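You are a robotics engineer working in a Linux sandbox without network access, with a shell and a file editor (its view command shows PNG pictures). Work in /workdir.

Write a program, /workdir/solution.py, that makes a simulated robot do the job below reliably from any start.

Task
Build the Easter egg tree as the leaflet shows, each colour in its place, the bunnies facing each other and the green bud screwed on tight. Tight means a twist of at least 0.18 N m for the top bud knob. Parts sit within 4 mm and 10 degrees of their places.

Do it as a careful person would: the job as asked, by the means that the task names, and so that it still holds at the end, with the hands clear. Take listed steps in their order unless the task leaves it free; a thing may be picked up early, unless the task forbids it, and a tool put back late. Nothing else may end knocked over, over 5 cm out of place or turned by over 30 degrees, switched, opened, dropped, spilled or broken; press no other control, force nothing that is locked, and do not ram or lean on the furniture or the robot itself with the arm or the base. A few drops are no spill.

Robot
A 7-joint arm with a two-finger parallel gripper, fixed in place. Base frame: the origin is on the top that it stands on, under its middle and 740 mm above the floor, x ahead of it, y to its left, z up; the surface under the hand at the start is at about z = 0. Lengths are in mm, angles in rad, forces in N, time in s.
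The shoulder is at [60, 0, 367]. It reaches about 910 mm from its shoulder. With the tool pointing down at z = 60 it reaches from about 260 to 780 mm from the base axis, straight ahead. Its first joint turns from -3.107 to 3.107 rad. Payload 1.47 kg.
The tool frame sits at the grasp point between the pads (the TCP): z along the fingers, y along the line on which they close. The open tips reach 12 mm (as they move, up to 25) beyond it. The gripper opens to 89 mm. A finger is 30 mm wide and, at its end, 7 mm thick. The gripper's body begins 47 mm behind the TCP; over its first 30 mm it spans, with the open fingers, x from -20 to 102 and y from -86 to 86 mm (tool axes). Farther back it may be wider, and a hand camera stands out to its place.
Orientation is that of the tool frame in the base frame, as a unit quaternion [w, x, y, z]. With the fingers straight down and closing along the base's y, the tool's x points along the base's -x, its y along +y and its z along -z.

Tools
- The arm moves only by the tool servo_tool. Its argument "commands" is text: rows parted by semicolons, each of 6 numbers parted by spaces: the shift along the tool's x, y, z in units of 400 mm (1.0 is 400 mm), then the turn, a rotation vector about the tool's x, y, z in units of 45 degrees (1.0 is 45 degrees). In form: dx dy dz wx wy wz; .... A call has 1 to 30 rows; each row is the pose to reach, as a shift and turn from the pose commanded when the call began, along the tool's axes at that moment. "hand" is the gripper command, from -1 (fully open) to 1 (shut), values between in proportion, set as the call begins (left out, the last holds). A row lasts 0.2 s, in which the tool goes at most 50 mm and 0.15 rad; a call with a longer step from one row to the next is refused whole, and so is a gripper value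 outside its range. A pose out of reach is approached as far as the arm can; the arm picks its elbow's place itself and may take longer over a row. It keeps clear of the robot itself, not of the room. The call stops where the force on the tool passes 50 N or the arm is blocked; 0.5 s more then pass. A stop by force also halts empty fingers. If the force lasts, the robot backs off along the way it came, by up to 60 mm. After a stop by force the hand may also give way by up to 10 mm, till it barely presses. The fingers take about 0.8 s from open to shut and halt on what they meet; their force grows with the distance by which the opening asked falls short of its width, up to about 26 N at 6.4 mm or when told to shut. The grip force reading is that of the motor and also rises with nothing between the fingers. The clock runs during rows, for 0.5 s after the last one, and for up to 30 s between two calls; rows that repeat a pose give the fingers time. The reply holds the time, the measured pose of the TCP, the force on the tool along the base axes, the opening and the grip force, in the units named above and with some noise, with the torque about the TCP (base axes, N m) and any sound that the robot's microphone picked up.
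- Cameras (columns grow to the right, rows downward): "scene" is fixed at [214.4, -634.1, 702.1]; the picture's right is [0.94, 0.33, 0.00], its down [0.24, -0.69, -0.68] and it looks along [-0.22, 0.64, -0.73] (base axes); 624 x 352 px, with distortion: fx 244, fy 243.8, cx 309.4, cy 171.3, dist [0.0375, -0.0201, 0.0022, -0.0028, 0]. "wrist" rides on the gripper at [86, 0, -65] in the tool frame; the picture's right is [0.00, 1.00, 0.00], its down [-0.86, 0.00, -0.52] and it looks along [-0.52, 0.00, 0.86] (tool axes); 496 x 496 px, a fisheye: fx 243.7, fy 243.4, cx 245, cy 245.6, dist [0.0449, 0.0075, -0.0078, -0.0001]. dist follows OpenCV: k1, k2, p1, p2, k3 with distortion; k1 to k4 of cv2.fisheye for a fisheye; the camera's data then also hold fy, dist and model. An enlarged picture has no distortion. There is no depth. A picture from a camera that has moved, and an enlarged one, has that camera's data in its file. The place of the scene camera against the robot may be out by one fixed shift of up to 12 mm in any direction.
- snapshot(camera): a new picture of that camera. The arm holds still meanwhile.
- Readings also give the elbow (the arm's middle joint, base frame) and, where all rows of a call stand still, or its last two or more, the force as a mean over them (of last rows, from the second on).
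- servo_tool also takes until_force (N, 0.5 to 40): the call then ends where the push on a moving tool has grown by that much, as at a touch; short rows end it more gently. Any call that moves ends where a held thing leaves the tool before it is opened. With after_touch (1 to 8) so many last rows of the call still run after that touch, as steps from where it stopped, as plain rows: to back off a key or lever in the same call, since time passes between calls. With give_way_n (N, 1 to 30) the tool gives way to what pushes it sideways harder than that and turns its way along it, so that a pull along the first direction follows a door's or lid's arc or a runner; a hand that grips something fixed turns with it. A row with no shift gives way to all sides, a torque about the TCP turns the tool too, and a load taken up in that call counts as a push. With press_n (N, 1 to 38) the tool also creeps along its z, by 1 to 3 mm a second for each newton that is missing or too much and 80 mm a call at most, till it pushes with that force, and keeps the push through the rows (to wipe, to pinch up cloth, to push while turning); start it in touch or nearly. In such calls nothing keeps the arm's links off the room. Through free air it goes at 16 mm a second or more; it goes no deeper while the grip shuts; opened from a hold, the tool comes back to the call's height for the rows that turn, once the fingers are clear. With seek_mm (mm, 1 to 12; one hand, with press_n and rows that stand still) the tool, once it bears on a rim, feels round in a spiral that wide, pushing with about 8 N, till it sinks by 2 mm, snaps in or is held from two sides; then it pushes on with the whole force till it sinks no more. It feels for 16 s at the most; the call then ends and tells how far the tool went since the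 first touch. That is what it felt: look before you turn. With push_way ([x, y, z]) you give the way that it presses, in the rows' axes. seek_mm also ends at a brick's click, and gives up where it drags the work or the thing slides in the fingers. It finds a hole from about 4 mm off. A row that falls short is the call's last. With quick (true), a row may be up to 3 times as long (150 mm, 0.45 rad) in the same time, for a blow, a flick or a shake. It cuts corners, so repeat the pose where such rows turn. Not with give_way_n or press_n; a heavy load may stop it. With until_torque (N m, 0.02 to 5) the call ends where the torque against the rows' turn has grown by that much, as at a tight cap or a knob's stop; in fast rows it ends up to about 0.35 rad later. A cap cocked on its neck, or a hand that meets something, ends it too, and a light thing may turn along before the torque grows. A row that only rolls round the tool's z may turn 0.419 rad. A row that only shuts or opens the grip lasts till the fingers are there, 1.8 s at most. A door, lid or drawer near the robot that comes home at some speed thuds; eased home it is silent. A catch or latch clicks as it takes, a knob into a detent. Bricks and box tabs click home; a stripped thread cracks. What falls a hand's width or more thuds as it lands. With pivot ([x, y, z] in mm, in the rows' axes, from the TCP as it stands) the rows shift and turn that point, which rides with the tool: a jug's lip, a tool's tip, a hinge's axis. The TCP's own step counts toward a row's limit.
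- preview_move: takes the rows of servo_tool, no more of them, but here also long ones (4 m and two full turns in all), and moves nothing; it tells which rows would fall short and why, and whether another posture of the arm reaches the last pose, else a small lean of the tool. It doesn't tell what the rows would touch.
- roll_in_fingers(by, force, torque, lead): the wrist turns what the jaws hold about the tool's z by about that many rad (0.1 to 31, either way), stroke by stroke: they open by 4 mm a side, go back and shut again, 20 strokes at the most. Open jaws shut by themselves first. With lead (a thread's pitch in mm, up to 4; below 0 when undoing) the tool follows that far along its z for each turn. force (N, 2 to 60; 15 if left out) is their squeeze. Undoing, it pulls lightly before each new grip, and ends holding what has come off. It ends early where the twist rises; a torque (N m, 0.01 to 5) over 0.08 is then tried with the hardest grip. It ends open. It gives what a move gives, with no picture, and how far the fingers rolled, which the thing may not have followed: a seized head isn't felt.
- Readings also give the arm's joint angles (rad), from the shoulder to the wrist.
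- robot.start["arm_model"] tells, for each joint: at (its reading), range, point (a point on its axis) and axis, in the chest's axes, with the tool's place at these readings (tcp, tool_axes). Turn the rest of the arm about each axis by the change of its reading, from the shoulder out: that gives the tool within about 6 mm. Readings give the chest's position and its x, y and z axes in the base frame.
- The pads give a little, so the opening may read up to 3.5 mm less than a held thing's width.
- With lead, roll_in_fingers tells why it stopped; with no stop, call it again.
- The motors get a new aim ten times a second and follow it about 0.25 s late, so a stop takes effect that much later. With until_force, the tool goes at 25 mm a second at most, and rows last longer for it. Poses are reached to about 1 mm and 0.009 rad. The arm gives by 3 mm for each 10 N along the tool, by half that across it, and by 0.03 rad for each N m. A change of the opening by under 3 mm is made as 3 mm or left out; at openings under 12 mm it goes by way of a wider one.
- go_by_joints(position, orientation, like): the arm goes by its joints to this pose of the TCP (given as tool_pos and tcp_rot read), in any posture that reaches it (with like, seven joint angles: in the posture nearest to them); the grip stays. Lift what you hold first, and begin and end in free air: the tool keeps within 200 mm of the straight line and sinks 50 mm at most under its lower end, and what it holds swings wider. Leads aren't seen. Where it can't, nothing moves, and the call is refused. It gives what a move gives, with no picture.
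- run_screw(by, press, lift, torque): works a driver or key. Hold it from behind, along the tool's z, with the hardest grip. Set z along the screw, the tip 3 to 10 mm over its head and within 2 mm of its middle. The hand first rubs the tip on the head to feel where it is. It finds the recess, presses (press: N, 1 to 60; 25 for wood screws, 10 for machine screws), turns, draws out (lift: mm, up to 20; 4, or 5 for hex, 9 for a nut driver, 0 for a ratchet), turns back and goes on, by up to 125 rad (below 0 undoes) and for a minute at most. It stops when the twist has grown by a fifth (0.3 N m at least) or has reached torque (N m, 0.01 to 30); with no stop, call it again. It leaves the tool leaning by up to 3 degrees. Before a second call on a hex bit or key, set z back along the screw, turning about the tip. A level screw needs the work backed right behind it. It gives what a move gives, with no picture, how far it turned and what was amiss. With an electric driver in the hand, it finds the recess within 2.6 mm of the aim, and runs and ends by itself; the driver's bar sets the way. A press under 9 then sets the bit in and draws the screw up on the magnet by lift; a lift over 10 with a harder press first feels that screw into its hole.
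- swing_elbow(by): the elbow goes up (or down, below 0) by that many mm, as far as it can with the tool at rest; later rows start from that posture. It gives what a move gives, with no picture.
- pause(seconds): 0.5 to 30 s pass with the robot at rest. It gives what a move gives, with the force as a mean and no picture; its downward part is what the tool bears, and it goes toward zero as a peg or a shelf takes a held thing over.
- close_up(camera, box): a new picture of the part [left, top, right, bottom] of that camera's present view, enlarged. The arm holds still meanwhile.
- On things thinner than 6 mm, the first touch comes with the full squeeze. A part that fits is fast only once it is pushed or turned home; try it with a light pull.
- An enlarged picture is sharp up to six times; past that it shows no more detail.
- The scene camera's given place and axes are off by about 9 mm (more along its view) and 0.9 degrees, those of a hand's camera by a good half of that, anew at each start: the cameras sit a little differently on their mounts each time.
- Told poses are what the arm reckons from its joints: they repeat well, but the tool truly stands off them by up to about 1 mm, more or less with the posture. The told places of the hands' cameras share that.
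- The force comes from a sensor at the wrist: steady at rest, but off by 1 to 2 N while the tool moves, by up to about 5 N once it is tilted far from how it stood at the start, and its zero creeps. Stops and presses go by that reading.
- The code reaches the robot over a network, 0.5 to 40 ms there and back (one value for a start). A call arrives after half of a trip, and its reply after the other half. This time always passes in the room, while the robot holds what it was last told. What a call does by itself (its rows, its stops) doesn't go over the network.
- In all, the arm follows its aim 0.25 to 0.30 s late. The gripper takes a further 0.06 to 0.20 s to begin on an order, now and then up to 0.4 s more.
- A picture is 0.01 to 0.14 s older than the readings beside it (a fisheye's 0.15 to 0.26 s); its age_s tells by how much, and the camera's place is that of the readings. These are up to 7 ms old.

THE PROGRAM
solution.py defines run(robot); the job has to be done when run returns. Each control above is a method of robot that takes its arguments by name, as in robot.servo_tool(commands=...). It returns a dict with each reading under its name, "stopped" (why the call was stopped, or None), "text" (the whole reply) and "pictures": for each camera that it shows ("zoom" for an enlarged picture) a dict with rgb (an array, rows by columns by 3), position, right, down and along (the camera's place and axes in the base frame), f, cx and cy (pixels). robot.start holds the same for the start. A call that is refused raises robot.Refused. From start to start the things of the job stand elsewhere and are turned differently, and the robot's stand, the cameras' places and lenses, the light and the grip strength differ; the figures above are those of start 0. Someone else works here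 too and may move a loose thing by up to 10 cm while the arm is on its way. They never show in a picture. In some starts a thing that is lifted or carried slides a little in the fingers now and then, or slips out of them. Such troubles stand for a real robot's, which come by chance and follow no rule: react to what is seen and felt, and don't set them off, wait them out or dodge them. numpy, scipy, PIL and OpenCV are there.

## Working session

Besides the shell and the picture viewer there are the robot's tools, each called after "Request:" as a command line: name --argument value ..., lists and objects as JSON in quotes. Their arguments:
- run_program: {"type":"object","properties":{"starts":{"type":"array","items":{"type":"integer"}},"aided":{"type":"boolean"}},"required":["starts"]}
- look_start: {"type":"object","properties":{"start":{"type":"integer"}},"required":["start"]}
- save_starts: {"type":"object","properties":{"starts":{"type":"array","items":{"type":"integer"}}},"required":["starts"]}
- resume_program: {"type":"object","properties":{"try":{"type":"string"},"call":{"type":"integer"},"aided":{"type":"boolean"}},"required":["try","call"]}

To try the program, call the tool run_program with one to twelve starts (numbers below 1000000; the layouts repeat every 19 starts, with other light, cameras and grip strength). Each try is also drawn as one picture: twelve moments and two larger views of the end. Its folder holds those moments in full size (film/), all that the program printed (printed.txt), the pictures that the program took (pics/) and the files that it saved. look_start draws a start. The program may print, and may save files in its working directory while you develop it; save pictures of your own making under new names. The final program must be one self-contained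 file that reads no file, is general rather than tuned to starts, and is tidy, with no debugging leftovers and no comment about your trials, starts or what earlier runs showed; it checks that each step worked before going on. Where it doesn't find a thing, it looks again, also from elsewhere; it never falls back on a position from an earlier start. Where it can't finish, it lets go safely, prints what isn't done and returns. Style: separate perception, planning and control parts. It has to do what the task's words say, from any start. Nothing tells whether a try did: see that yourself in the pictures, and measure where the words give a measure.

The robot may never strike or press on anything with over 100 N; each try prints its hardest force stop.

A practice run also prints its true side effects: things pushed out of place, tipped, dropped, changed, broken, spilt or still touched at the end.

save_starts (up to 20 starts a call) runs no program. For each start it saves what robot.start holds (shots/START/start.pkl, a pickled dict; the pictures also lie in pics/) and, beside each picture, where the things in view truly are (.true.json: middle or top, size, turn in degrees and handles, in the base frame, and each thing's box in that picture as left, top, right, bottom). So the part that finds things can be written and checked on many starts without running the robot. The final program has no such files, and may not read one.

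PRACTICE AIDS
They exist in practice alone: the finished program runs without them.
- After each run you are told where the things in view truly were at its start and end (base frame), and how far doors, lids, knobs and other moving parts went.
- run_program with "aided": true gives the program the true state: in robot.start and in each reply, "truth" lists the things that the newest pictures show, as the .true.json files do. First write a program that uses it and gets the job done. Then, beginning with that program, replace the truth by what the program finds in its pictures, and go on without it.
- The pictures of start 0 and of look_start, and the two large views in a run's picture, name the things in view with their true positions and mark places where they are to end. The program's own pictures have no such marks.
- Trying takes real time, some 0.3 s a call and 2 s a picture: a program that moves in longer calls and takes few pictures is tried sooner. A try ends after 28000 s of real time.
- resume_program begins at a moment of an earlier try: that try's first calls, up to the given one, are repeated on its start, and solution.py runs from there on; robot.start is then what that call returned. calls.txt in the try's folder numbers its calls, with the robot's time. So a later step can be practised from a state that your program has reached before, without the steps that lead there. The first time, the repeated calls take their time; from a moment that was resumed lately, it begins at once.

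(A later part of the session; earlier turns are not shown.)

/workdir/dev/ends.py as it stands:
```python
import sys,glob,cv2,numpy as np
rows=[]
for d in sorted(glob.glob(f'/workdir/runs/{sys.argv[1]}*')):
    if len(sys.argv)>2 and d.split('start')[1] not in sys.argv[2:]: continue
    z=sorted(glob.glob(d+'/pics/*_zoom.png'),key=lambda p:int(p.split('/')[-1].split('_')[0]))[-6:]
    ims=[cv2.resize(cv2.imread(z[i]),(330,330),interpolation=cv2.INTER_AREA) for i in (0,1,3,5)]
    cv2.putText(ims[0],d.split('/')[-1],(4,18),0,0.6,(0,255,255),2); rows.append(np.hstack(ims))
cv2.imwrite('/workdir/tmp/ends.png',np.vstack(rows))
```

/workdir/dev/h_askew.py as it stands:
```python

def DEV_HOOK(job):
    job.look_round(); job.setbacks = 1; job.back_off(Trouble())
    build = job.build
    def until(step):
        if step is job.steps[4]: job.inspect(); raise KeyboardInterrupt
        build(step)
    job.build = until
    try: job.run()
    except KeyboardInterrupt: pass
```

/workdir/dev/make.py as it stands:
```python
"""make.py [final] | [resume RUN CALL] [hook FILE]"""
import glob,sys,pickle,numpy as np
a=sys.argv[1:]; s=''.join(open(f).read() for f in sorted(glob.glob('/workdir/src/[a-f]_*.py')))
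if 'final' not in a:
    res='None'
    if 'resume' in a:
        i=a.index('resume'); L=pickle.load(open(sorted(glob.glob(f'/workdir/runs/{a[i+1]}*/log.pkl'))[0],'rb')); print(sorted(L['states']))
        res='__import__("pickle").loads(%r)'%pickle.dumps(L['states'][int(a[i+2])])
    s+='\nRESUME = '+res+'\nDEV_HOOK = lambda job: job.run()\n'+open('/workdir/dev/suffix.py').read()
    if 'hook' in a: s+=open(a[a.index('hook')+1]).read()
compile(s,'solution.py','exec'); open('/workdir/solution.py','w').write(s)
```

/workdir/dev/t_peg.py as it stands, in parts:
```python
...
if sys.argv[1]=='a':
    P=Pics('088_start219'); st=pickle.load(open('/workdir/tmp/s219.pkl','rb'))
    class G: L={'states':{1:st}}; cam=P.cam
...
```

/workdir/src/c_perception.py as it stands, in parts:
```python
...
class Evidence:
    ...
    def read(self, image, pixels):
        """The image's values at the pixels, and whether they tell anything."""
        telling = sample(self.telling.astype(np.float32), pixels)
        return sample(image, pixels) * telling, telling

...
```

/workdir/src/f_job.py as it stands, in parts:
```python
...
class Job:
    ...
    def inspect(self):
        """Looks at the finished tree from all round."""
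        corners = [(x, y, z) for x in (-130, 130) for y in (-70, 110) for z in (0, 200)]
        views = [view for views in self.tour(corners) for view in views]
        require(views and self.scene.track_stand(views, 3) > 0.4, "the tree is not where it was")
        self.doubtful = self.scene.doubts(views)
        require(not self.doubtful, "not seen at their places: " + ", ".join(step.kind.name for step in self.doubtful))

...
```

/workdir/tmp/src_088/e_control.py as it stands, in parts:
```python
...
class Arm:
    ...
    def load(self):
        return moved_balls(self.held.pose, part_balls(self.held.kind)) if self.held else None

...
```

```bash
cd /workdir; for r in 064_start135:977 057_start113:644 054_start104:526; do echo $r; grep -E "TROUBLE|DROPPED" runs/${r%:*}/notes.txt | cut -c1-110 | head -5; done; python3 - <<'E'
import pickle
st=pickle.load(open('/workdir/tmp/s219.pkl','rb')); pickle.dump(dict(states={769:st}),open('/workdir/runs/088_start219/log.pkl','wb'))
s=open('/workdir/dev/h_askew.py').read().replace("job.steps[4]: job.inspect();","job.steps[12]:"); open('/workdir/dev/h_back.py','w').write(s)
E
python3 dev/make.py resume 088_start219 769 hook dev/h_back.py; rm runs/088_start219/log.pkl
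```

```text
064_start135:977
[170] TROUBLE in look_round the camera could not be calibrated
[373] TROUBLE in insert the white bunny is stuck on its way home
[492] TROUBLE in insert the white bunny is stuck on its way home
[678] DROPPED brown bunny [ 91. -56.  96.]
[681] TROUBLE in build the brown bunny has slipped out of the hand
057_start113:644
[138] TROUBLE in build the tulip sits too badly in the hand
[394] TROUBLE in insert the brown bunny found no way in
[401] TROUBLE in command a move was refused: it found no way there; nothing moved
[568] TROUBLE in command the long branch has slipped out of the hand
[665] TROUBLE in command the long branch has slipped out of the hand
054_start104:526
[367] TROUBLE in command the long branch has slipped out of the hand
[421] TROUBLE in build no long branch can be brought to its place
[536] TROUBLE in take the long branch is not between the fingers
[635] TROUBLE in build no long branch is to be seen
[755] TROUBLE in build no long branch is to be seen
[769]
```

Request:
resume_program --try "088_start219" --call 769 --aided true

```text
start 219: the program ran to its end; ended at 1155 s after 139 calls; force stops 0; side effects: none; picture: runs/089_start219/film.png
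truly, at the start (base frame, mm): tree stand middle [241.0, -106.0, 97.0], turned -89.0 degrees; short trunk sleeve middle [126.0, 325.0, 11.0], turned -20.0 degrees; long branch middle [314.0, 80.0, 12.0], turned 171.0 degrees; painted egg middle [561.0, -301.0, 21.0], turned -107.0 degrees; painted egg middle [602.0, -204.0, 21.0], turned -43.0 degrees; painted egg middle [420.0, -527.0, 21.0], turned 59.0 degrees; painted egg middle [191.0, -575.0, 21.0], turned 17.0 degrees; long trunk sleeve middle [81.0, 393.0, 25.0], turned 131.0 degrees; medium branch middle [347.0, 203.0, 12.0], turned 35.0 degrees; painted egg middle [192.0, -491.0, 21.0], turned -93.0 degrees; painted egg middle [383.0, -113.0, 21.0], turned 148.0 degrees; long trunk sleeve middle [386.0, 398.0, 25.0], turned 162.0 degrees; short branch middle [258.0, 335.0, 12.0], turned -13.0 degrees; painted egg middle [326.0, -356.0, 21.0], turned -156.0 degrees; painted egg middle [82.0, -373.0, 21.0], turned 140.0 degrees; wooden bunny middle [368.0, -279.0, 38.0], turned -72.0 degrees
truly, at the end (base frame, mm): tree stand middle [244.0, -195.0, 97.0], turned -101.0 degrees; long branch middle [264.0, -199.0, 56.0], turned 78.0 degrees; painted egg middle [276.0, -140.0, 77.0], turned -32.0 degrees; painted egg middle [252.0, -258.0, 77.0], turned -25.0 degrees; painted egg middle [285.0, -93.0, 77.0], turned -12.0 degrees; painted egg middle [242.0, -305.0, 77.0], turned 4.0 degrees; long trunk sleeve middle [81.0, 393.0, 25.0], turned 131.0 degrees; medium branch middle [263.0, -199.0, 118.0], turned -11.0 degrees; painted egg middle [192.0, -491.0, 21.0], turned -93.0 degrees; painted egg middle [383.0, -113.0, 21.0], turned 148.0 degrees; long trunk sleeve middle [264.0, -199.0, 82.0], turned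 -104.0 degrees; short branch middle [258.0, 335.0, 12.0], turned -13.0 degrees; painted egg middle [326.0, -356.0, 21.0], turned -156.0 degrees; painted egg middle [82.0, -373.0, 21.0], turned 140.0 degrees; wooden bunny middle [228.0, -99.0, 53.0], turned -102.0 degrees; potted wooden tulip middle [219.0, -146.0, 46.0], turned -28.0 degrees
139 calls 55 pics 146s (robot 102s)
```

```bash
cd /workdir; grep -vE '^\[[0-9]+\]  #|feel|swing' runs/089_start219/notes.txt | cut -c1-170 | uniq -c | head -50
```

```text
      1 [60] branch long branch [-0.   0.4  1.1  0.9 -0.2 -0.2] s0.97 
      1 [72] LOOKED mount [-1.1 -4.3  2.8 -0.3 -0.3  0.6] found 8 of 8 ['medium branch', 'bud']
      1 [72] plan none of 0
      1 [76] plan medium branch LYING c0.7 hold (0, np.float64(3.0), 6.0) [ 32 372  31 -24   0] [ 27 297  35  48   0] 
      1 [92] taken gap 12.0 
      1 [102] PUT DOWN medium branch
      1 [106] plan medium branch  c2.6 hold (40, 0, 7.5) [ 33 317  31  42 -25] [-41 318 137  29 -25] 
      1 [122] taken gap 28.1 
      1 [135] home medium branch [0.1 0.3 0.4] 
      1 [139] BUILT medium branch 
```

```bash
cd /workdir && python3 dev/make.py final && awk '{ if (length($0) > m) m = length($0) } END { print m }' solution.py && wc -l solution.py && cp solution.py tmp/final_090.py && python3 -c "import ast;ast.parse(open('solution.py').read());print('ok')" && grep -n "open(\|truth\|pickle\|imwrite\|np.save" solution.py | head; ls
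```

```text
128
2753 solution.py
ok
dev
pics
runs
shots
solution.py
src
start0
tmp
```

Request:
run_program --starts '[203,204,205,206,207,238]'

```text
start 203: the program ran to its end; ended at 1598 s after 1004 calls; force stops 0; side effects: none; picture: runs/090_start203/film.png
truly, at the start (base frame, mm): tree stand middle [264.0, -55.0, 97.0], turned -95.0 degrees; short trunk sleeve middle [444.0, 157.0, 11.0], turned 78.0 degrees; long branch middle [281.0, 128.0, 12.0], turned 2.0 degrees; painted egg middle [121.0, -239.0, 21.0], turned 156.0 degrees; painted egg middle [490.0, -181.0, 21.0], turned 69.0 degrees; painted egg middle [228.0, -495.0, 21.0], turned 89.0 degrees; painted egg middle [382.0, -552.0, 21.0], turned -41.0 degrees; long trunk sleeve middle [402.0, 298.0, 25.0], turned 42.0 degrees; medium branch middle [320.0, 312.0, 12.0], turned -81.0 degrees; painted egg middle [222.0, -438.0, 21.0], turned 66.0 degrees; painted egg middle [600.0, -267.0, 21.0], turned -23.0 degrees; long trunk sleeve middle [74.0, 238.0, 25.0], turned -154.0 degrees; short branch middle [175.0, 337.0, 12.0], turned -163.0 degrees; painted egg middle [399.0, -229.0, 21.0], turned -160.0 degrees; painted egg middle [130.0, -446.0, 21.0], turned -64.0 degrees; wooden bunny middle [341.0, -274.0, 38.0], turned -116.0 degrees
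truly, at the end (base frame, mm): tree stand middle [264.0, -55.0, 97.0], turned -95.0 degrees; long branch middle [285.0, -57.0, 56.0], turned -95.0 degrees; painted egg middle [279.0, -116.0, 78.0], turned 137.0 degrees; painted egg middle [290.0, 3.0, 78.0], turned 168.0 degrees; painted egg middle [276.0, -164.0, 78.0], turned 69.0 degrees; painted egg middle [294.0, 51.0, 78.0], turned -77.0 degrees; long trunk sleeve middle [284.0, -57.0, 82.0], turned -167.0 degrees; medium branch middle [284.0, -57.0, 118.0], turned 175.0 degrees; painted egg middle [215.0, -50.0, 140.0], turned 107.0 degrees; painted egg middle [354.0, -63.0, 140.0], turned 31.0 degrees; long trunk sleeve middle [285.0, -57.0, 144.0], turned 124.0 degrees; short branch middle [284.0, -57.0, 180.0], turned 84.0 degrees; painted egg middle [279.0, -112.0, 201.0], turned 150.0 degrees; painted egg middle [290.0, -1.0, 201.0], turned 109.0 degrees; wooden bunny middle [239.0, 38.0, 53.0], turned -95.0 degrees; potted wooden tulip middle [234.0, -9.0, 46.0], turned 41.0 degrees
The tree is built and the bud is tight.

start 204: the program ran to its end; ended at 1502 s after 1027 calls; force stops 0; side effects: none; picture: runs/090_start204/film.png
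truly, at the start (base frame, mm): tree stand middle [222.0, 204.0, 97.0], turned -112.0 degrees; short trunk sleeve middle [359.0, 507.0, 11.0], turned 64.0 degrees; long branch middle [320.0, 412.0, 12.0], turned -2.0 degrees; painted egg middle [362.0, 271.0, 21.0], turned -167.0 degrees; painted egg middle [237.0, -72.0, 21.0], turned 141.0 degrees; painted egg middle [118.0, -192.0, 21.0], turned 81.0 degrees; painted egg middle [389.0, -145.0, 21.0], turned 92.0 degrees; long trunk sleeve middle [363.0, 662.0, 25.0], turned 177.0 degrees; medium branch middle [19.0, 400.0, 12.0], turned -64.0 degrees; painted egg middle [240.0, -134.0, 21.0], turned 102.0 degrees; painted egg middle [549.0, 201.0, 21.0], turned 152.0 degrees; long trunk sleeve middle [421.0, 588.0, 25.0], turned 117.0 degrees; short branch middle [251.0, 651.0, 12.0], turned 52.0 degrees; painted egg middle [190.0, 1.0, 21.0], turned 10.0 degrees; painted egg middle [531.0, 92.0, 21.0], turned -163.0 degrees; wooden bunny middle [349.0, 13.0, 38.0], turned -89.0 degrees
truly, at the end (base frame, mm): tree stand middle [268.0, 205.0, 97.0], turned -87.0 degrees; short trunk sleeve middle [287.0, 206.0, 34.0], turned -112.0 degrees; long branch middle [288.0, 206.0, 56.0], turned 93.0 degrees; painted egg middle [285.0, 265.0, 78.0], turned -89.0 degrees; painted egg middle [292.0, 146.0, 78.0], turned 159.0 degrees; painted egg middle [294.0, 99.0, 78.0], turned 99.0 degrees; painted egg middle [282.0, 313.0, 78.0], turned -161.0 degrees; long trunk sleeve middle [288.0, 206.0, 82.0], turned -17.0 degrees; medium branch middle [288.0, 206.0, 118.0], turned -177.0 degrees; painted egg middle [357.0, 210.0, 140.0], turned 120.0 degrees; painted egg middle [218.0, 203.0, 140.0], turned 6.0 degrees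; long trunk sleeve middle [288.0, 206.0, 144.0], turned 45.0 degrees; short branch middle [288.0, 206.0, 180.0], turned 93.0 degrees; painted egg middle [291.0, 151.0, 201.0], turned -75.0 degrees; painted egg middle [284.0, 261.0, 201.0], turned -70.0 degrees; wooden bunny middle [228.0, 292.0, 53.0], turned -86.0 degrees
The tree is built and the bud is tight.

start 205: the program ran to its end; ended at 1409 s after 944 calls; force stops 0; side effects: none; picture: runs/090_start205/film.png
truly, at the start (base frame, mm): tree stand middle [468.0, 38.0, 97.0], turned 12.0 degrees; short trunk sleeve middle [306.0, 432.0, 11.0], turned -5.0 degrees; long branch middle [220.0, 207.0, 12.0], turned 113.0 degrees; painted egg middle [484.0, -215.0, 21.0], turned -49.0 degrees; painted egg middle [250.0, -133.0, 21.0], turned 10.0 degrees; painted egg middle [267.0, 23.0, 21.0], turned 161.0 degrees; painted egg middle [115.0, -261.0, 21.0], turned -12.0 degrees; long trunk sleeve middle [269.0, 607.0, 25.0], turned -6.0 degrees; medium branch middle [162.0, 421.0, 12.0], turned 21.0 degrees; painted egg middle [224.0, -433.0, 21.0], turned 1.0 degrees; painted egg middle [429.0, -354.0, 21.0], turned -101.0 degrees; long trunk sleeve middle [356.0, 390.0, 25.0], turned 1.0 degrees; short branch middle [390.0, 520.0, 12.0], turned 165.0 degrees; painted egg middle [173.0, -155.0, 21.0], turned 49.0 degrees; painted egg middle [168.0, -236.0, 21.0], turned 6.0 degrees; wooden bunny middle [388.0, -103.0, 38.0], turned -75.0 degrees
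truly, at the end (base frame, mm): tree stand middle [468.0, 38.0, 97.0], turned 12.0 degrees; short trunk sleeve middle [465.0, 58.0, 34.0], turned -53.0 degrees; long branch middle [464.0, 58.0, 56.0], turned -168.0 degrees; painted egg middle [405.0, 45.0, 78.0], turned 7.0 degrees; painted egg middle [522.0, 71.0, 78.0], turned 66.0 degrees; painted egg middle [569.0, 81.0, 78.0], turned -139.0 degrees; painted egg middle [359.0, 36.0, 78.0], turned 150.0 degrees; long trunk sleeve middle [465.0, 58.0, 82.0], turned 92.0 degrees; medium branch middle [464.0, 58.0, 118.0], turned -78.0 degrees; painted egg middle [450.0, 126.0, 140.0], turned 150.0 degrees; painted egg middle [478.0, -11.0, 140.0], turned -119.0 degrees; long trunk sleeve middle [465.0, 58.0, 144.0], turned -36.0 degrees; short branch middle [464.0, 58.0, 180.0], turned -169.0 degrees; painted egg middle [519.0, 69.0, 201.0], turned 120.0 degrees; painted egg middle [410.0, 47.0, 201.0], turned -42.0 degrees; wooden bunny middle [387.0, -14.0, 53.0], turned 12.0 degrees
The tree is built and the bud is tight.

start 206: the program ran to its end; ended at 1582 s after 1004 calls; force stops 0; side effects: none; picture: runs/090_start206/film.png
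truly, at the start (base frame, mm): tree stand middle [250.0, -102.0, 97.0], turned -108.0 degrees; short trunk sleeve middle [207.0, 408.0, 11.0], turned 122.0 degrees; long branch middle [406.0, -62.0, 12.0], turned 77.0 degrees; painted egg middle [621.0, -260.0, 21.0], turned 63.0 degrees; painted egg middle [167.0, -412.0, 21.0], turned 79.0 degrees; painted egg middle [116.0, -150.0, 21.0], turned -82.0 degrees; painted egg middle [99.0, -492.0, 21.0], turned 8.0 degrees; long trunk sleeve middle [401.0, 144.0, 25.0], turned 173.0 degrees; painted egg middle [297.0, -570.0, 21.0], turned -113.0 degrees; painted egg middle [471.0, -228.0, 21.0], turned 172.0 degrees; long trunk sleeve middle [157.0, 181.0, 25.0], turned 107.0 degrees; short branch middle [238.0, 110.0, 12.0], turned -165.0 degrees; painted egg middle [354.0, -414.0, 21.0], turned 165.0 degrees; painted egg middle [174.0, -307.0, 21.0], turned 65.0 degrees; wooden bunny middle [308.0, -348.0, 38.0], turned -106.0 degrees; potted wooden tulip middle [514.0, -455.0, 31.0], turned -27.0 degrees
truly, at the end (base frame, mm): tree stand middle [250.0, -102.0, 97.0], turned -108.0 degrees; long branch middle [269.0, -108.0, 56.0], turned -108.0 degrees; painted egg middle [251.0, -165.0, 78.0], turned 89.0 degrees; painted egg middle [288.0, -51.0, 78.0], turned -133.0 degrees; painted egg middle [303.0, -6.0, 78.0], turned 66.0 degrees; painted egg middle [236.0, -211.0, 78.0], turned -28.0 degrees; long trunk sleeve middle [269.0, -107.0, 82.0], turned -39.0 degrees; medium branch middle [269.0, -108.0, 118.0], turned 162.0 degrees; painted egg middle [336.0, -130.0, 140.0], turned -41.0 degrees; painted egg middle [203.0, -86.0, 140.0], turned 168.0 degrees; long trunk sleeve middle [269.0, -108.0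, 144.0], turned 180.0 degrees; short branch middle [269.0, -108.0, 180.0], turned 72.0 degrees; painted egg middle [288.0, -55.0, 201.0], turned -64.0 degrees; painted egg middle [252.0, -160.0, 201.0], turned 17.0 degrees; wooden bunny middle [246.0, -5.0, 53.0], turned -108.0 degrees; potted wooden tulip middle [205.0, -132.0, 46.0], turned 14.0 degrees
The tree is built and the bud is tight.

start 207: the program ran to its end; ended at 1614 s after 1094 calls; force stops 0; side effects: none; picture: runs/090_start207/film.png
truly, at the start (base frame, mm): tree stand middle [229.0, 123.0, 97.0], turned -90.0 degrees; short trunk sleeve middle [270.0, 530.0, 11.0], turned 71.0 degrees; long branch middle [319.0, 331.0, 12.0], turned 4.0 degrees; painted egg middle [444.0, -176.0, 21.0], turned 103.0 degrees; painted egg middle [503.0, -15.0, 21.0], turned 87.0 degrees; painted egg middle [223.0, -94.0, 21.0], turned -104.0 degrees; painted egg middle [338.0, -231.0, 21.0], turned 50.0 degrees; long trunk sleeve middle [326.0, 507.0, 25.0], turned 30.0 degrees; medium branch middle [227.0, 602.0, 12.0], turned -163.0 degrees; painted egg middle [447.0, -15.0, 21.0], turned 170.0 degrees; painted egg middle [306.0, -161.0, 21.0], turned 12.0 degrees; long trunk sleeve middle [427.0, 412.0, 25.0], turned -24.0 degrees; short branch middle [300.0, 413.0, 12.0], turned -13.0 degrees; painted egg middle [416.0, -297.0, 21.0], turned -140.0 degrees; painted egg middle [157.0, -374.0, 21.0], turned 25.0 degrees; wooden bunny middle [352.0, -1.0, 38.0], turned -65.0 degrees
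truly, at the end (base frame, mm): tree stand middle [275.0, 123.0, 97.0], turned -77.0 degrees; short trunk sleeve middle [294.0, 127.0, 34.0], turned -142.0 degrees; long branch middle [294.0, 128.0, 56.0], turned 103.0 degrees; painted egg middle [281.0, 186.0, 78.0], turned -139.0 degrees; painted egg middle [308.0, 69.0, 78.0], turned 20.0 degrees; painted egg middle [318.0, 22.0, 78.0], turned -152.0 degrees; painted egg middle [271.0, 233.0, 78.0], turned 153.0 degrees; long trunk sleeve middle [294.0, 127.0, 82.0], turned -2.0 degrees; medium branch middle [294.0, 128.0, 118.0], turned -168.0 degrees; painted egg middle [226.0, 113.0, 140.0], turned -179.0 degrees; painted egg middle [362.0, 142.0, 140.0], turned 53.0 degrees; long trunk sleeve middle [295.0, 127.0, 144.0], turned -71.0 degrees; short branch middle [294.0, 128.0, 180.0], turned 102.0 degrees; painted egg middle [283.0, 182.0, 201.0], turned 6.0 degrees; painted egg middle [306.0, 73.0, 201.0], turned 23.0 degrees; wooden bunny middle [222.0, 204.0, 53.0], turned -77.0 degrees
Setback: the pink egg is not where it was.
The tree is built and the bud is tight.

start 238: the program ran to its end; ended at 1725 s after 1135 calls; force stops 0; side effects: none; picture: runs/090_start238/film.png
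truly, at the start (base frame, mm): tree stand middle [241.0, -106.0, 97.0], turned -89.0 degrees; short trunk sleeve middle [126.0, 325.0, 11.0], turned -20.0 degrees; long branch middle [314.0, 80.0, 12.0], turned 171.0 degrees; painted egg middle [561.0, -301.0, 21.0], turned -107.0 degrees; painted egg middle [602.0, -204.0, 21.0], turned -43.0 degrees; painted egg middle [420.0, -527.0, 21.0], turned 59.0 degrees; painted egg middle [191.0, -575.0, 21.0], turned 17.0 degrees; long trunk sleeve middle [81.0, 393.0, 25.0], turned 131.0 degrees; medium branch middle [347.0, 203.0, 12.0], turned 35.0 degrees; painted egg middle [192.0, -491.0, 21.0], turned -93.0 degrees; painted egg middle [383.0, -113.0, 21.0], turned 148.0 degrees; long trunk sleeve middle [386.0, 398.0, 25.0], turned 162.0 degrees; short branch middle [258.0, 335.0, 12.0], turned -13.0 degrees; painted egg middle [326.0, -356.0, 21.0], turned -156.0 degrees; painted egg middle [82.0, -373.0, 21.0], turned 140.0 degrees; wooden bunny middle [368.0, -279.0, 38.0], turned -72.0 degrees
truly, at the end (base frame, mm): tree stand middle [249.0, -210.0, 97.0], turned -106.0 degrees; short trunk sleeve middle [269.0, -216.0, 34.0], turned 9.0 degrees; long branch middle [269.0, -216.0, 56.0], turned 73.0 degrees; painted egg middle [286.0, -158.0, 78.0], turned -153.0 degrees; painted egg middle [252.0, -273.0, 78.0], turned -30.0 degrees; painted egg middle [238.0, -319.0, 78.0], turned 23.0 degrees; painted egg middle [300.0, -112.0, 78.0], turned 165.0 degrees; long trunk sleeve middle [269.0, -216.0, 144.0], turned -5.0 degrees; medium branch middle [268.0, -216.0, 118.0], turned -17.0 degrees; painted egg middle [202.0, -196.0, 139.0], turned -169.0 degrees; painted egg middle [336.0, -236.0, 139.0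], turned 161.0 degrees; long trunk sleeve middle [268.0, -215.0, 82.0], turned -109.0 degrees; short branch middle [269.0, -216.0, 180.0], turned -107.0 degrees; painted egg middle [286.0, -163.0, 201.0], turned 127.0 degrees; painted egg middle [252.0, -269.0, 201.0], turned 139.0 degrees; wooden bunny middle [242.0, -114.0, 53.0], turned -106.0 degrees
Setback: the stand has been moved.
The tree is built and the bud is tight.
```

```bash
cd /workdir && python3 dev/ends.py 090 && for s in 203 204 205 206 207 238; do echo == $s; cat runs/090_start$s/printed.txt | head -20; done; ls runs/090_start238
```

```text
== 203
The tree is built and the bud is tight.
== 204
The tree is built and the bud is tight.
== 205
The tree is built and the bud is tight.
== 206
The tree is built and the bud is tight.
== 207
Setback: the pink egg is not where it was.
The tree is built and the bud is tight.
== 238
Setback: the stand has been moved.
The tree is built and the bud is tight.
calls.txt
film
film.png
pics
printed.txt
solution.py
```

View /workdir/tmp/ends.png

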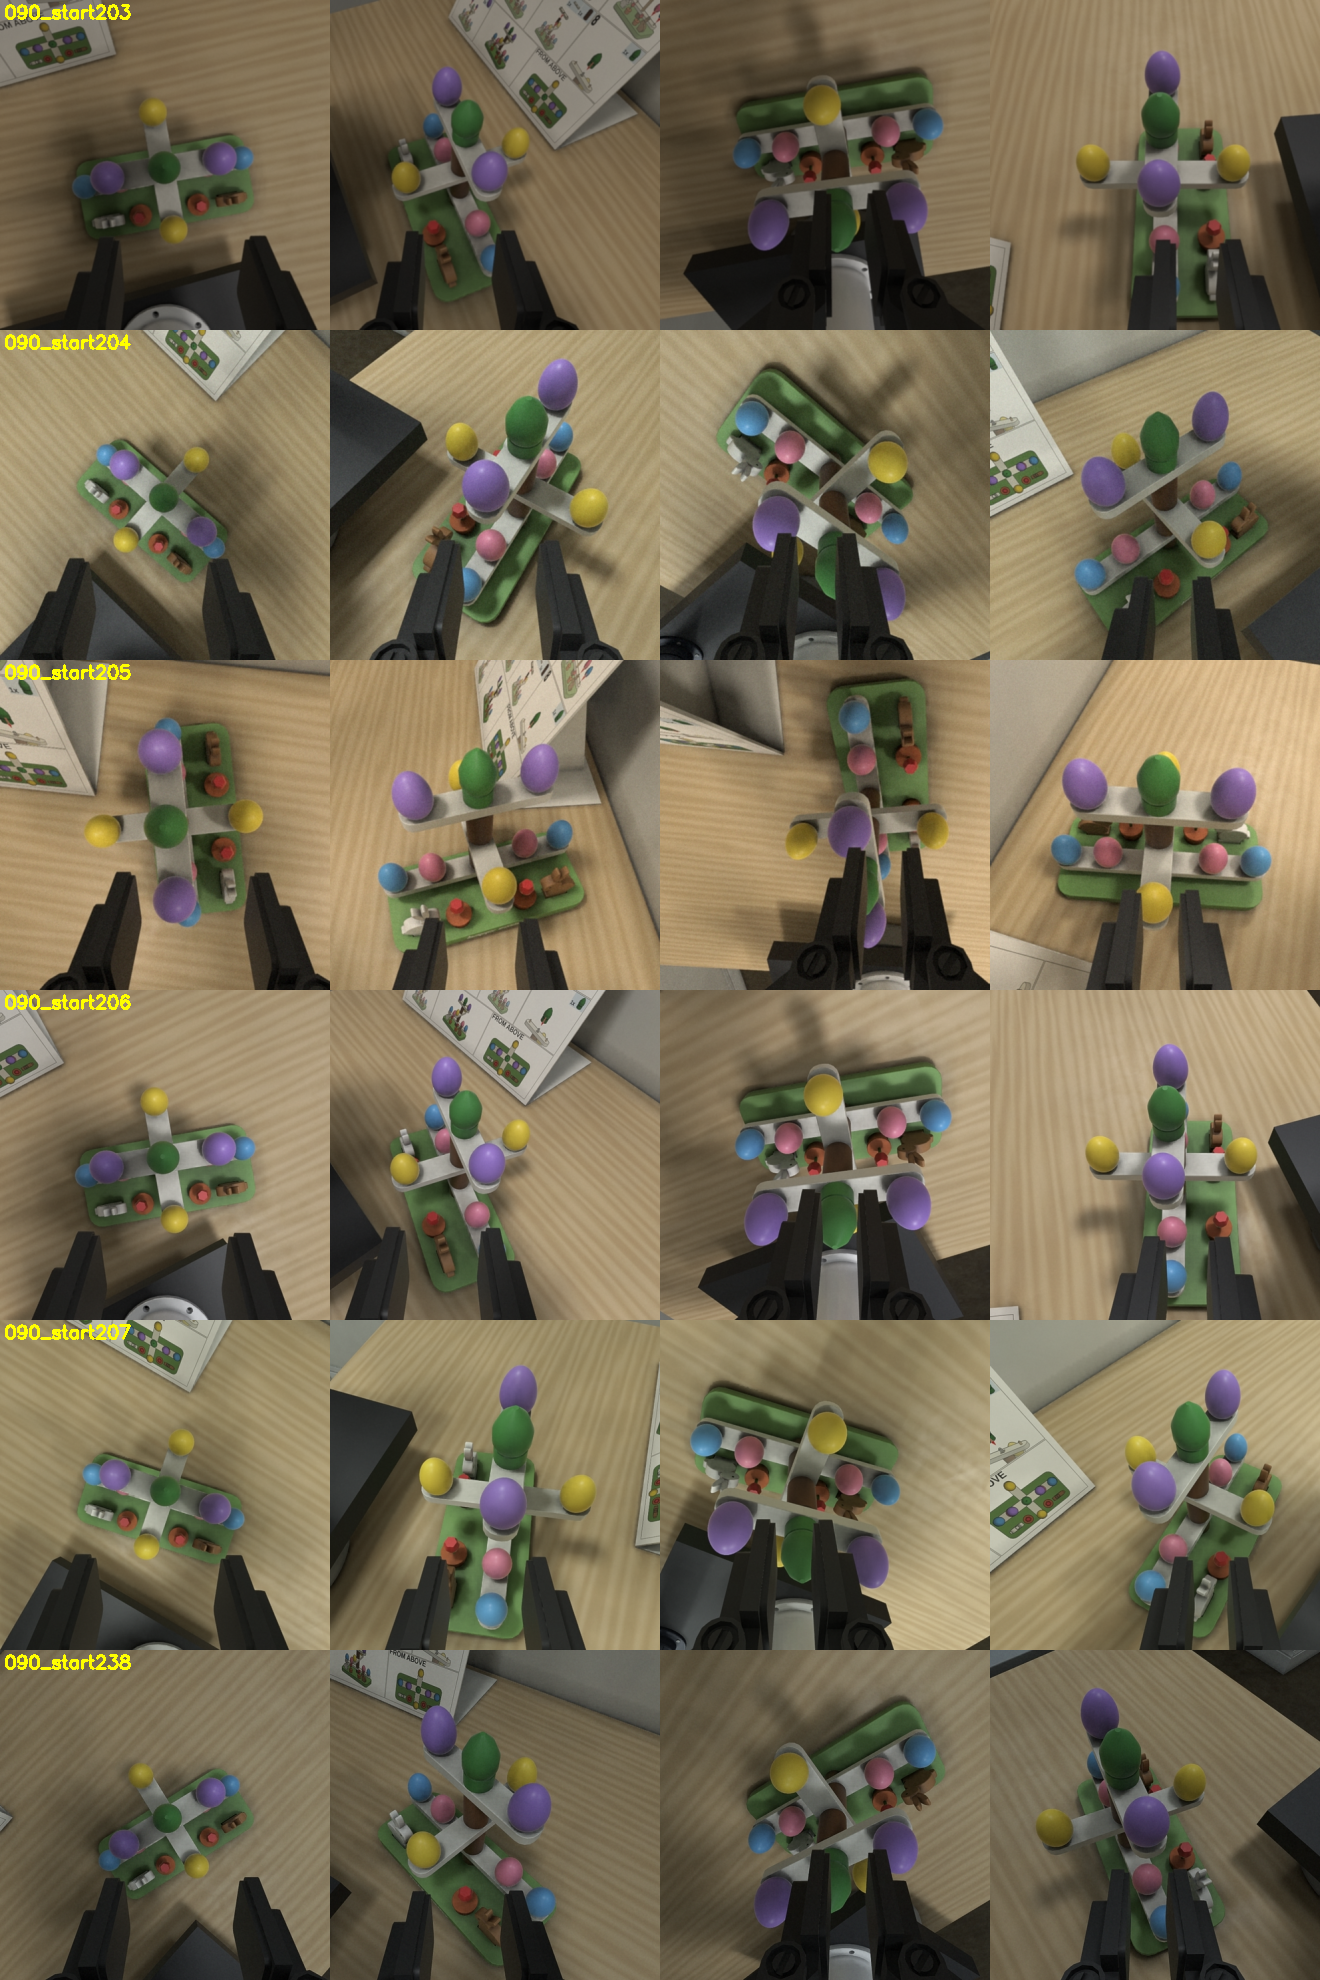

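Request:
run_program --starts '[208,212,213,214,215,216]'

```text
start 208: the program ran to its end; ended at 1576 s after 1060 calls; force stops 0; side effects: none; picture: runs/091_start208/film.png
truly, at the start (base frame, mm): tree stand middle [258.0, 5.0, 97.0], turned -79.0 degrees; short trunk sleeve middle [20.0, 286.0, 11.0], turned 64.0 degrees; long branch middle [273.0, 196.0, 12.0], turned -8.0 degrees; painted egg middle [269.0, -313.0, 21.0], turned 142.0 degrees; painted egg middle [563.0, -226.0, 21.0], turned 97.0 degrees; painted egg middle [203.0, -276.0, 21.0], turned -170.0 degrees; painted egg middle [185.0, -439.0, 21.0], turned -29.0 degrees; long trunk sleeve middle [376.0, 455.0, 25.0], turned -60.0 degrees; medium branch middle [280.0, 290.0, 12.0], turned 3.0 degrees; painted egg middle [404.0, -272.0, 21.0], turned -113.0 degrees; painted egg middle [472.0, -116.0, 21.0], turned 118.0 degrees; long trunk sleeve middle [417.0, 259.0, 25.0], turned 20.0 degrees; short branch middle [303.0, 465.0, 12.0], turned -87.0 degrees; painted egg middle [140.0, -274.0, 21.0], turned -165.0 degrees; painted egg middle [401.0, -92.0, 21.0], turned 151.0 degrees; wooden bunny middle [277.0, -227.0, 38.0], turned -108.0 degrees
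truly, at the end (base frame, mm): tree stand middle [259.0, 6.0, 97.0], turned -91.0 degrees; short trunk sleeve middle [278.0, 5.0, 34.0], turned -11.0 degrees; long branch middle [279.0, 6.0, 56.0], turned 89.0 degrees; painted egg middle [277.0, -54.0, 78.0], turned 126.0 degrees; painted egg middle [280.0, 65.0, 78.0], turned -128.0 degrees; painted egg middle [276.0, -103.0, 78.0], turned 143.0 degrees; painted egg middle [281.0, 113.0, 78.0], turned 121.0 degrees; long trunk sleeve middle [279.0, 6.0, 82.0], turned -106.0 degrees; medium branch middle [278.0, 5.0, 118.0], turned -1.0 degrees; painted egg middle [349.0, 4.0, 140.0], turned -103.0 degrees; painted egg middle [209.0, 7.0, 140.0], turned 147.0 degrees; long trunk sleeve middle [278.0, 6.0, 144.0], turned -39.0 degrees; short branch middle [279.0, 6.0, 180.0], turned -91.0 degrees; painted egg middle [278.0, -50.0, 201.0], turned 179.0 degrees; painted egg middle [280.0, 61.0, 201.0], turned -106.0 degrees; wooden bunny middle [226.0, 97.0, 53.0], turned -91.0 degrees
Setback: a move fell short.
The tree is built and the bud is tight.

start 212: the program ran to its end; ended at 1818 s after 1188 calls; force stops 0; side effects: none; picture: runs/091_start212/film.png
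truly, at the start (base frame, mm): tree stand middle [249.0, 32.0, 97.0], turned -78.0 degrees; short trunk sleeve middle [321.0, 229.0, 11.0], turned 100.0 degrees; long branch middle [432.0, 109.0, 12.0], turned 83.0 degrees; painted egg middle [401.0, -152.0, 21.0], turned -104.0 degrees; painted egg middle [332.0, -451.0, 21.0], turned 93.0 degrees; painted egg middle [299.0, -166.0, 21.0], turned 178.0 degrees; painted egg middle [288.0, -376.0, 21.0], turned -58.0 degrees; long trunk sleeve middle [289.0, 352.0, 25.0], turned -103.0 degrees; medium branch middle [110.0, 385.0, 12.0], turned -17.0 degrees; painted egg middle [221.0, -376.0, 21.0], turned -24.0 degrees; painted egg middle [156.0, -260.0, 21.0], turned -32.0 degrees; long trunk sleeve middle [121.0, 290.0, 25.0], turned -20.0 degrees; short branch middle [291.0, 291.0, 12.0], turned 3.0 degrees; painted egg middle [238.0, -465.0, 21.0], turned 150.0 degrees; painted egg middle [457.0, -140.0, 21.0], turned -77.0 degrees; wooden bunny middle [399.0, -79.0, 38.0], turned -107.0 degrees
truly, at the end (base frame, mm): tree stand middle [295.0, 33.0, 97.0], turned -90.0 degrees; short trunk sleeve middle [316.0, 33.0, 34.0], turned 148.0 degrees; long branch middle [315.0, 33.0, 56.0], turned -90.0 degrees; painted egg middle [315.0, -27.0, 78.0], turned -178.0 degrees; painted egg middle [315.0, 92.0, 78.0], turned -118.0 degrees; painted egg middle [316.0, -75.0, 78.0], turned 162.0 degrees; painted egg middle [315.0, 140.0, 78.0], turned 100.0 degrees; long trunk sleeve middle [315.0, 32.0, 82.0], turned 47.0 degrees; medium branch middle [315.0, 33.0, 118.0], turned 180.0 degrees; painted egg middle [245.0, 34.0, 140.0], turned 36.0 degrees; painted egg middle [385.0, 32.0, 140.0], turned 2.0 degrees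; long trunk sleeve middle [315.0, 32.0, 144.0], turned -64.0 degrees; short branch middle [315.0, 33.0, 180.0], turned 90.0 degrees; painted egg middle [316.0, 89.0, 201.0], turned -46.0 degrees; painted egg middle [314.0, -23.0, 201.0], turned -138.0 degrees; wooden bunny middle [261.0, 124.0, 53.0], turned -90.0 degrees
Setback: the short sleeve sits too badly in the hand.
Setback: the yellow egg is not where it was.
The tree is built and the bud is tight.

start 213: the program ran to its end; ended at 2019 s after 1343 calls; force stops 0; side effects: none; picture: runs/091_start213/film.png
truly, at the start (base frame, mm): tree stand middle [214.0, -162.0, 97.0], turned -135.0 degrees; short trunk sleeve middle [601.0, 132.0, 11.0], turned -36.0 degrees; long branch middle [390.0, -33.0, 12.0], turned 125.0 degrees; painted egg middle [11.0, -438.0, 21.0], turned 70.0 degrees; painted egg middle [332.0, -464.0, 21.0], turned -55.0 degrees; painted egg middle [358.0, -222.0, 21.0], turned 33.0 degrees; painted egg middle [207.0, -408.0, 21.0], turned -72.0 degrees; long trunk sleeve middle [554.0, -63.0, 25.0], turned 156.0 degrees; medium branch middle [446.0, 47.0, 12.0], turned -42.0 degrees; painted egg middle [-116.0, -329.0, 21.0], turned 11.0 degrees; painted egg middle [60.0, -151.0, 21.0], turned -13.0 degrees; long trunk sleeve middle [428.0, -193.0, 25.0], turned -56.0 degrees; short branch middle [497.0, 156.0, 12.0], turned 19.0 degrees; painted egg middle [262.0, -362.0, 21.0], turned 129.0 degrees; painted egg middle [145.0, -523.0, 21.0], turned 0.0 degrees; wooden bunny middle [122.0, -323.0, 38.0], turned -151.0 degrees
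truly, at the end (base frame, mm): tree stand middle [214.0, -163.0, 97.0], turned -135.0 degrees; short trunk sleeve middle [229.0, -177.0, 34.0], turned -126.0 degrees; long branch middle [229.0, -177.0, 56.0], turned 45.0 degrees; painted egg middle [271.0, -135.0, 78.0], turned -171.0 degrees; painted egg middle [186.0, -219.0, 78.0], turned -100.0 degrees; painted egg middle [152.0, -252.0, 78.0], turned -102.0 degrees; painted egg middle [305.0, -101.0, 78.0], turned 31.0 degrees; long trunk sleeve middle [228.0, -177.0, 82.0], turned -48.0 degrees; medium branch middle [228.0, -177.0, 118.0], turned -45.0 degrees; painted egg middle [277.0, -226.0, 140.0], turned 85.0 degrees; painted egg middle [179.0, -127.0, 140.0], turned 15.0 degrees; long trunk sleeve middle [228.0, -176.0, 144.0], turned -156.0 degrees; short branch middle [228.0, -177.0, 180.0], turned -136.0 degrees; painted egg middle [269.0, -138.0, 201.0], turned -125.0 degrees; painted egg middle [188.0, -216.0, 201.0], turned -61.0 degrees; wooden bunny middle [255.0, -75.0, 53.0], turned -135.0 degrees
Setback: the tulip has slipped out of the hand.
Setback: the long branch has slipped out of the hand.
Setback: the long branch has slipped out of the hand.
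The tree is built and the bud is tight.

start 214: the program ran to its end; ended at 1464 s after 960 calls; force stops 0; side effects: none; picture: runs/091_start214/film.png
truly, at the start (base frame, mm): tree stand middle [281.0, 113.0, 97.0], turned -96.0 degrees; short trunk sleeve middle [45.0, 449.0, 11.0], turned -121.0 degrees; long branch middle [429.0, 286.0, 12.0], turned 93.0 degrees; painted egg middle [446.0, -30.0, 21.0], turned 77.0 degrees; painted egg middle [379.0, -213.0, 21.0], turned -159.0 degrees; painted egg middle [181.0, -208.0, 21.0], turned -162.0 degrees; painted egg middle [571.0, -15.0, 21.0], turned -22.0 degrees; long trunk sleeve middle [37.0, 232.0, 25.0], turned -177.0 degrees; medium branch middle [299.0, 400.0, 12.0], turned -4.0 degrees; painted egg middle [354.0, -296.0, 21.0], turned -69.0 degrees; painted egg middle [336.0, -131.0, 21.0], turned 88.0 degrees; long trunk sleeve middle [417.0, 480.0, 25.0], turned -29.0 degrees; short branch middle [258.0, 329.0, 12.0], turned -13.0 degrees; painted egg middle [227.0, -77.0, 21.0], turned 129.0 degrees; painted egg middle [514.0, -217.0, 21.0], turned -19.0 degrees; wooden bunny middle [383.0, -5.0, 38.0], turned -102.0 degrees
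truly, at the end (base frame, mm): tree stand middle [281.0, 113.0, 97.0], turned -96.0 degrees; short trunk sleeve middle [301.0, 110.0, 34.0], turned -157.0 degrees; long branch middle [301.0, 111.0, 56.0], turned 84.0 degrees; painted egg middle [308.0, 170.0, 78.0], turned 161.0 degrees; painted egg middle [294.0, 51.0, 78.0], turned 120.0 degrees; painted egg middle [289.0, 3.0, 78.0], turned -172.0 degrees; painted egg middle [313.0, 218.0, 78.0], turned 122.0 degrees; long trunk sleeve middle [301.0, 110.0, 144.0], turned 176.0 degrees; medium branch middle [301.0, 111.0, 118.0], turned -7.0 degrees; painted egg middle [231.0, 119.0, 139.0], turned -120.0 degrees; painted egg middle [370.0, 103.0, 139.0], turned 68.0 degrees; long trunk sleeve middle [301.0, 110.0, 82.0], turned -66.0 degrees; short branch middle [301.0, 110.0, 180.0], turned 83.0 degrees; painted egg middle [294.0, 55.0, 201.0], turned 77.0 degrees; painted egg middle [308.0, 166.0, 201.0], turned 78.0 degrees; wooden bunny middle [257.0, 206.0, 53.0], turned -96.0 degrees
The tree is built and the bud is tight.

start 215: the program ran to its end; ended at 2017 s after 1408 calls; force stops 0; side effects: none; picture: runs/091_start215/film.png
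truly, at the start (base frame, mm): tree stand middle [288.0, 30.0, 97.0], turned -102.0 degrees; short trunk sleeve middle [384.0, 519.0, 11.0], turned 168.0 degrees; long branch middle [280.0, 218.0, 12.0], turned -2.0 degrees; painted egg middle [347.0, -218.0, 21.0], turned -162.0 degrees; painted egg middle [507.0, -322.0, 21.0], turned -30.0 degrees; painted egg middle [162.0, -117.0, 21.0], turned -98.0 degrees; painted egg middle [543.0, -12.0, 21.0], turned -115.0 degrees; long trunk sleeve middle [397.0, 308.0, 25.0], turned -28.0 degrees; medium branch middle [216.0, 286.0, 12.0], turned -175.0 degrees; painted egg middle [280.0, -376.0, 21.0], turned 92.0 degrees; painted egg middle [200.0, -384.0, 21.0], turned 68.0 degrees; long trunk sleeve middle [338.0, 369.0, 25.0], turned -81.0 degrees; short branch middle [199.0, 400.0, 12.0], turned 12.0 degrees; painted egg middle [67.0, -177.0, 21.0], turned -68.0 degrees; painted egg middle [196.0, -526.0, 21.0], turned 34.0 degrees; wooden bunny middle [407.0, -203.0, 38.0], turned -109.0 degrees
truly, at the end (base frame, mm): tree stand middle [288.0, 30.0, 97.0], turned -103.0 degrees; short trunk sleeve middle [308.0, 25.0, 34.0], turned -27.0 degrees; long branch middle [308.0, 26.0, 56.0], turned 77.0 degrees; painted egg middle [321.0, 85.0, 78.0], turned -29.0 degrees; painted egg middle [294.0, -32.0, 78.0], turned -102.0 degrees; painted egg middle [284.0, -79.0, 78.0], turned -177.0 degrees; painted egg middle [332.0, 131.0, 78.0], turned 53.0 degrees; long trunk sleeve middle [308.0, 25.0, 144.0], turned -101.0 degrees; medium branch middle [308.0, 26.0, 118.0], turned 167.0 degrees; painted egg middle [239.0, 42.0, 139.0], turned 167.0 degrees; painted egg middle [375.0, 10.0, 139.0], turned 115.0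 degrees; long trunk sleeve middle [308.0, 26.0, 82.0], turned -139.0 degrees; short branch middle [308.0, 26.0, 180.0], turned 77.0 degrees; painted egg middle [296.0, -28.0, 201.0], turned -81.0 degrees; painted egg middle [321.0, 80.0, 201.0], turned -174.0 degrees; wooden bunny middle [274.0, 125.0, 53.0], turned -102.0 degrees
Setback: the tulip sits too badly in the hand.
Setback: the white bunny found no way in.
Setback: the short sleeve sits too badly in the hand.
The tree is built and the bud is tight.

start 216: the program ran to its end; ended at 1501 s after 978 calls; force stops 0; side effects: none; picture: runs/091_start216/film.png
truly, at the start (base frame, mm): tree stand middle [343.0, 124.0, 97.0], turned -87.0 degrees; short trunk sleeve middle [288.0, 563.0, 11.0], turned -84.0 degrees; long branch middle [310.0, 338.0, 12.0], turned 175.0 degrees; painted egg middle [-16.0, -177.0, 21.0], turned 0.0 degrees; painted egg middle [316.0, -268.0, 21.0], turned 131.0 degrees; painted egg middle [323.0, -83.0, 21.0], turned 64.0 degrees; painted egg middle [375.0, -349.0, 21.0], turned -152.0 degrees; long trunk sleeve middle [52.0, 421.0, 25.0], turned -140.0 degrees; medium branch middle [217.0, 424.0, 12.0], turned -161.0 degrees; painted egg middle [392.0, -281.0, 21.0], turned -148.0 degrees; painted egg middle [487.0, -55.0, 21.0], turned 149.0 degrees; long trunk sleeve middle [440.0, 454.0, 25.0], turned -153.0 degrees; short branch middle [173.0, 593.0, 12.0], turned 2.0 degrees; painted egg middle [153.0, 52.0, 21.0], turned 74.0 degrees; painted egg middle [201.0, -185.0, 21.0], turned -22.0 degrees; wooden bunny middle [382.0, -54.0, 38.0], turned -101.0 degrees
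truly, at the end (base frame, mm): tree stand middle [343.0, 124.0, 97.0], turned -87.0 degrees; short trunk sleeve middle [364.0, 125.0, 34.0], turned -79.0 degrees; long branch middle [363.0, 125.0, 56.0], turned -87.0 degrees; painted egg middle [366.0, 65.0, 78.0], turned 18.0 degrees; painted egg middle [360.0, 185.0, 78.0], turned -91.0 degrees; painted egg middle [369.0, 17.0, 78.0], turned 7.0 degrees; painted egg middle [357.0, 233.0, 78.0], turned -30.0 degrees; long trunk sleeve middle [364.0, 125.0, 144.0], turned 89.0 degrees; medium branch middle [363.0, 125.0, 118.0], turned -177.0 degrees; painted egg middle [293.0, 122.0, 139.0], turned -116.0 degrees; painted egg middle [433.0, 129.0, 139.0], turned 167.0 degrees; long trunk sleeve middle [364.0, 125.0, 82.0], turned -179.0 degrees; short branch middle [364.0, 125.0, 180.0], turned 93.0 degrees; painted egg middle [367.0, 70.0, 201.0], turned 2.0 degrees; painted egg middle [361.0, 181.0, 201.0], turned 146.0 degrees; wooden bunny middle [305.0, 212.0, 53.0], turned -86.0 degrees
The tree is built and the bud is tight.
```

```bash
cd /workdir && python3 dev/ends.py 091 && cmp solution.py runs/091_start216/solution.py && cmp solution.py runs/090_start203/solution.py && echo same; grep -n -i "start [0-9]\|trial\|earlier run\|debug\|TODO" solution.py | head; head -30 solution.py
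```

```text
same
"""Builds the Easter egg tree with one arm and the camera on its hand.

Sections: geometry, the kit, perception, planning, control, and the job itself.
Lengths are in mm and angles in degrees unless a name says otherwise; poses are 4 x 4 matrices.
"""
import contextlib
import functools
import itertools
from collections import Counter
from dataclasses import dataclass, field

import cv2
import numpy as np
from scipy.spatial.transform import Rotation

# ======================================================================================
# Geometry
# ======================================================================================

inv = np.linalg.inv
norm = np.linalg.norm


def pose(position=(0, 0, 0), rotation=None):
    matrix = np.eye(4)
    matrix[:3, 3] = position
    if rotation is not None:
        matrix[:3, :3] = rotation
    return matrix
```

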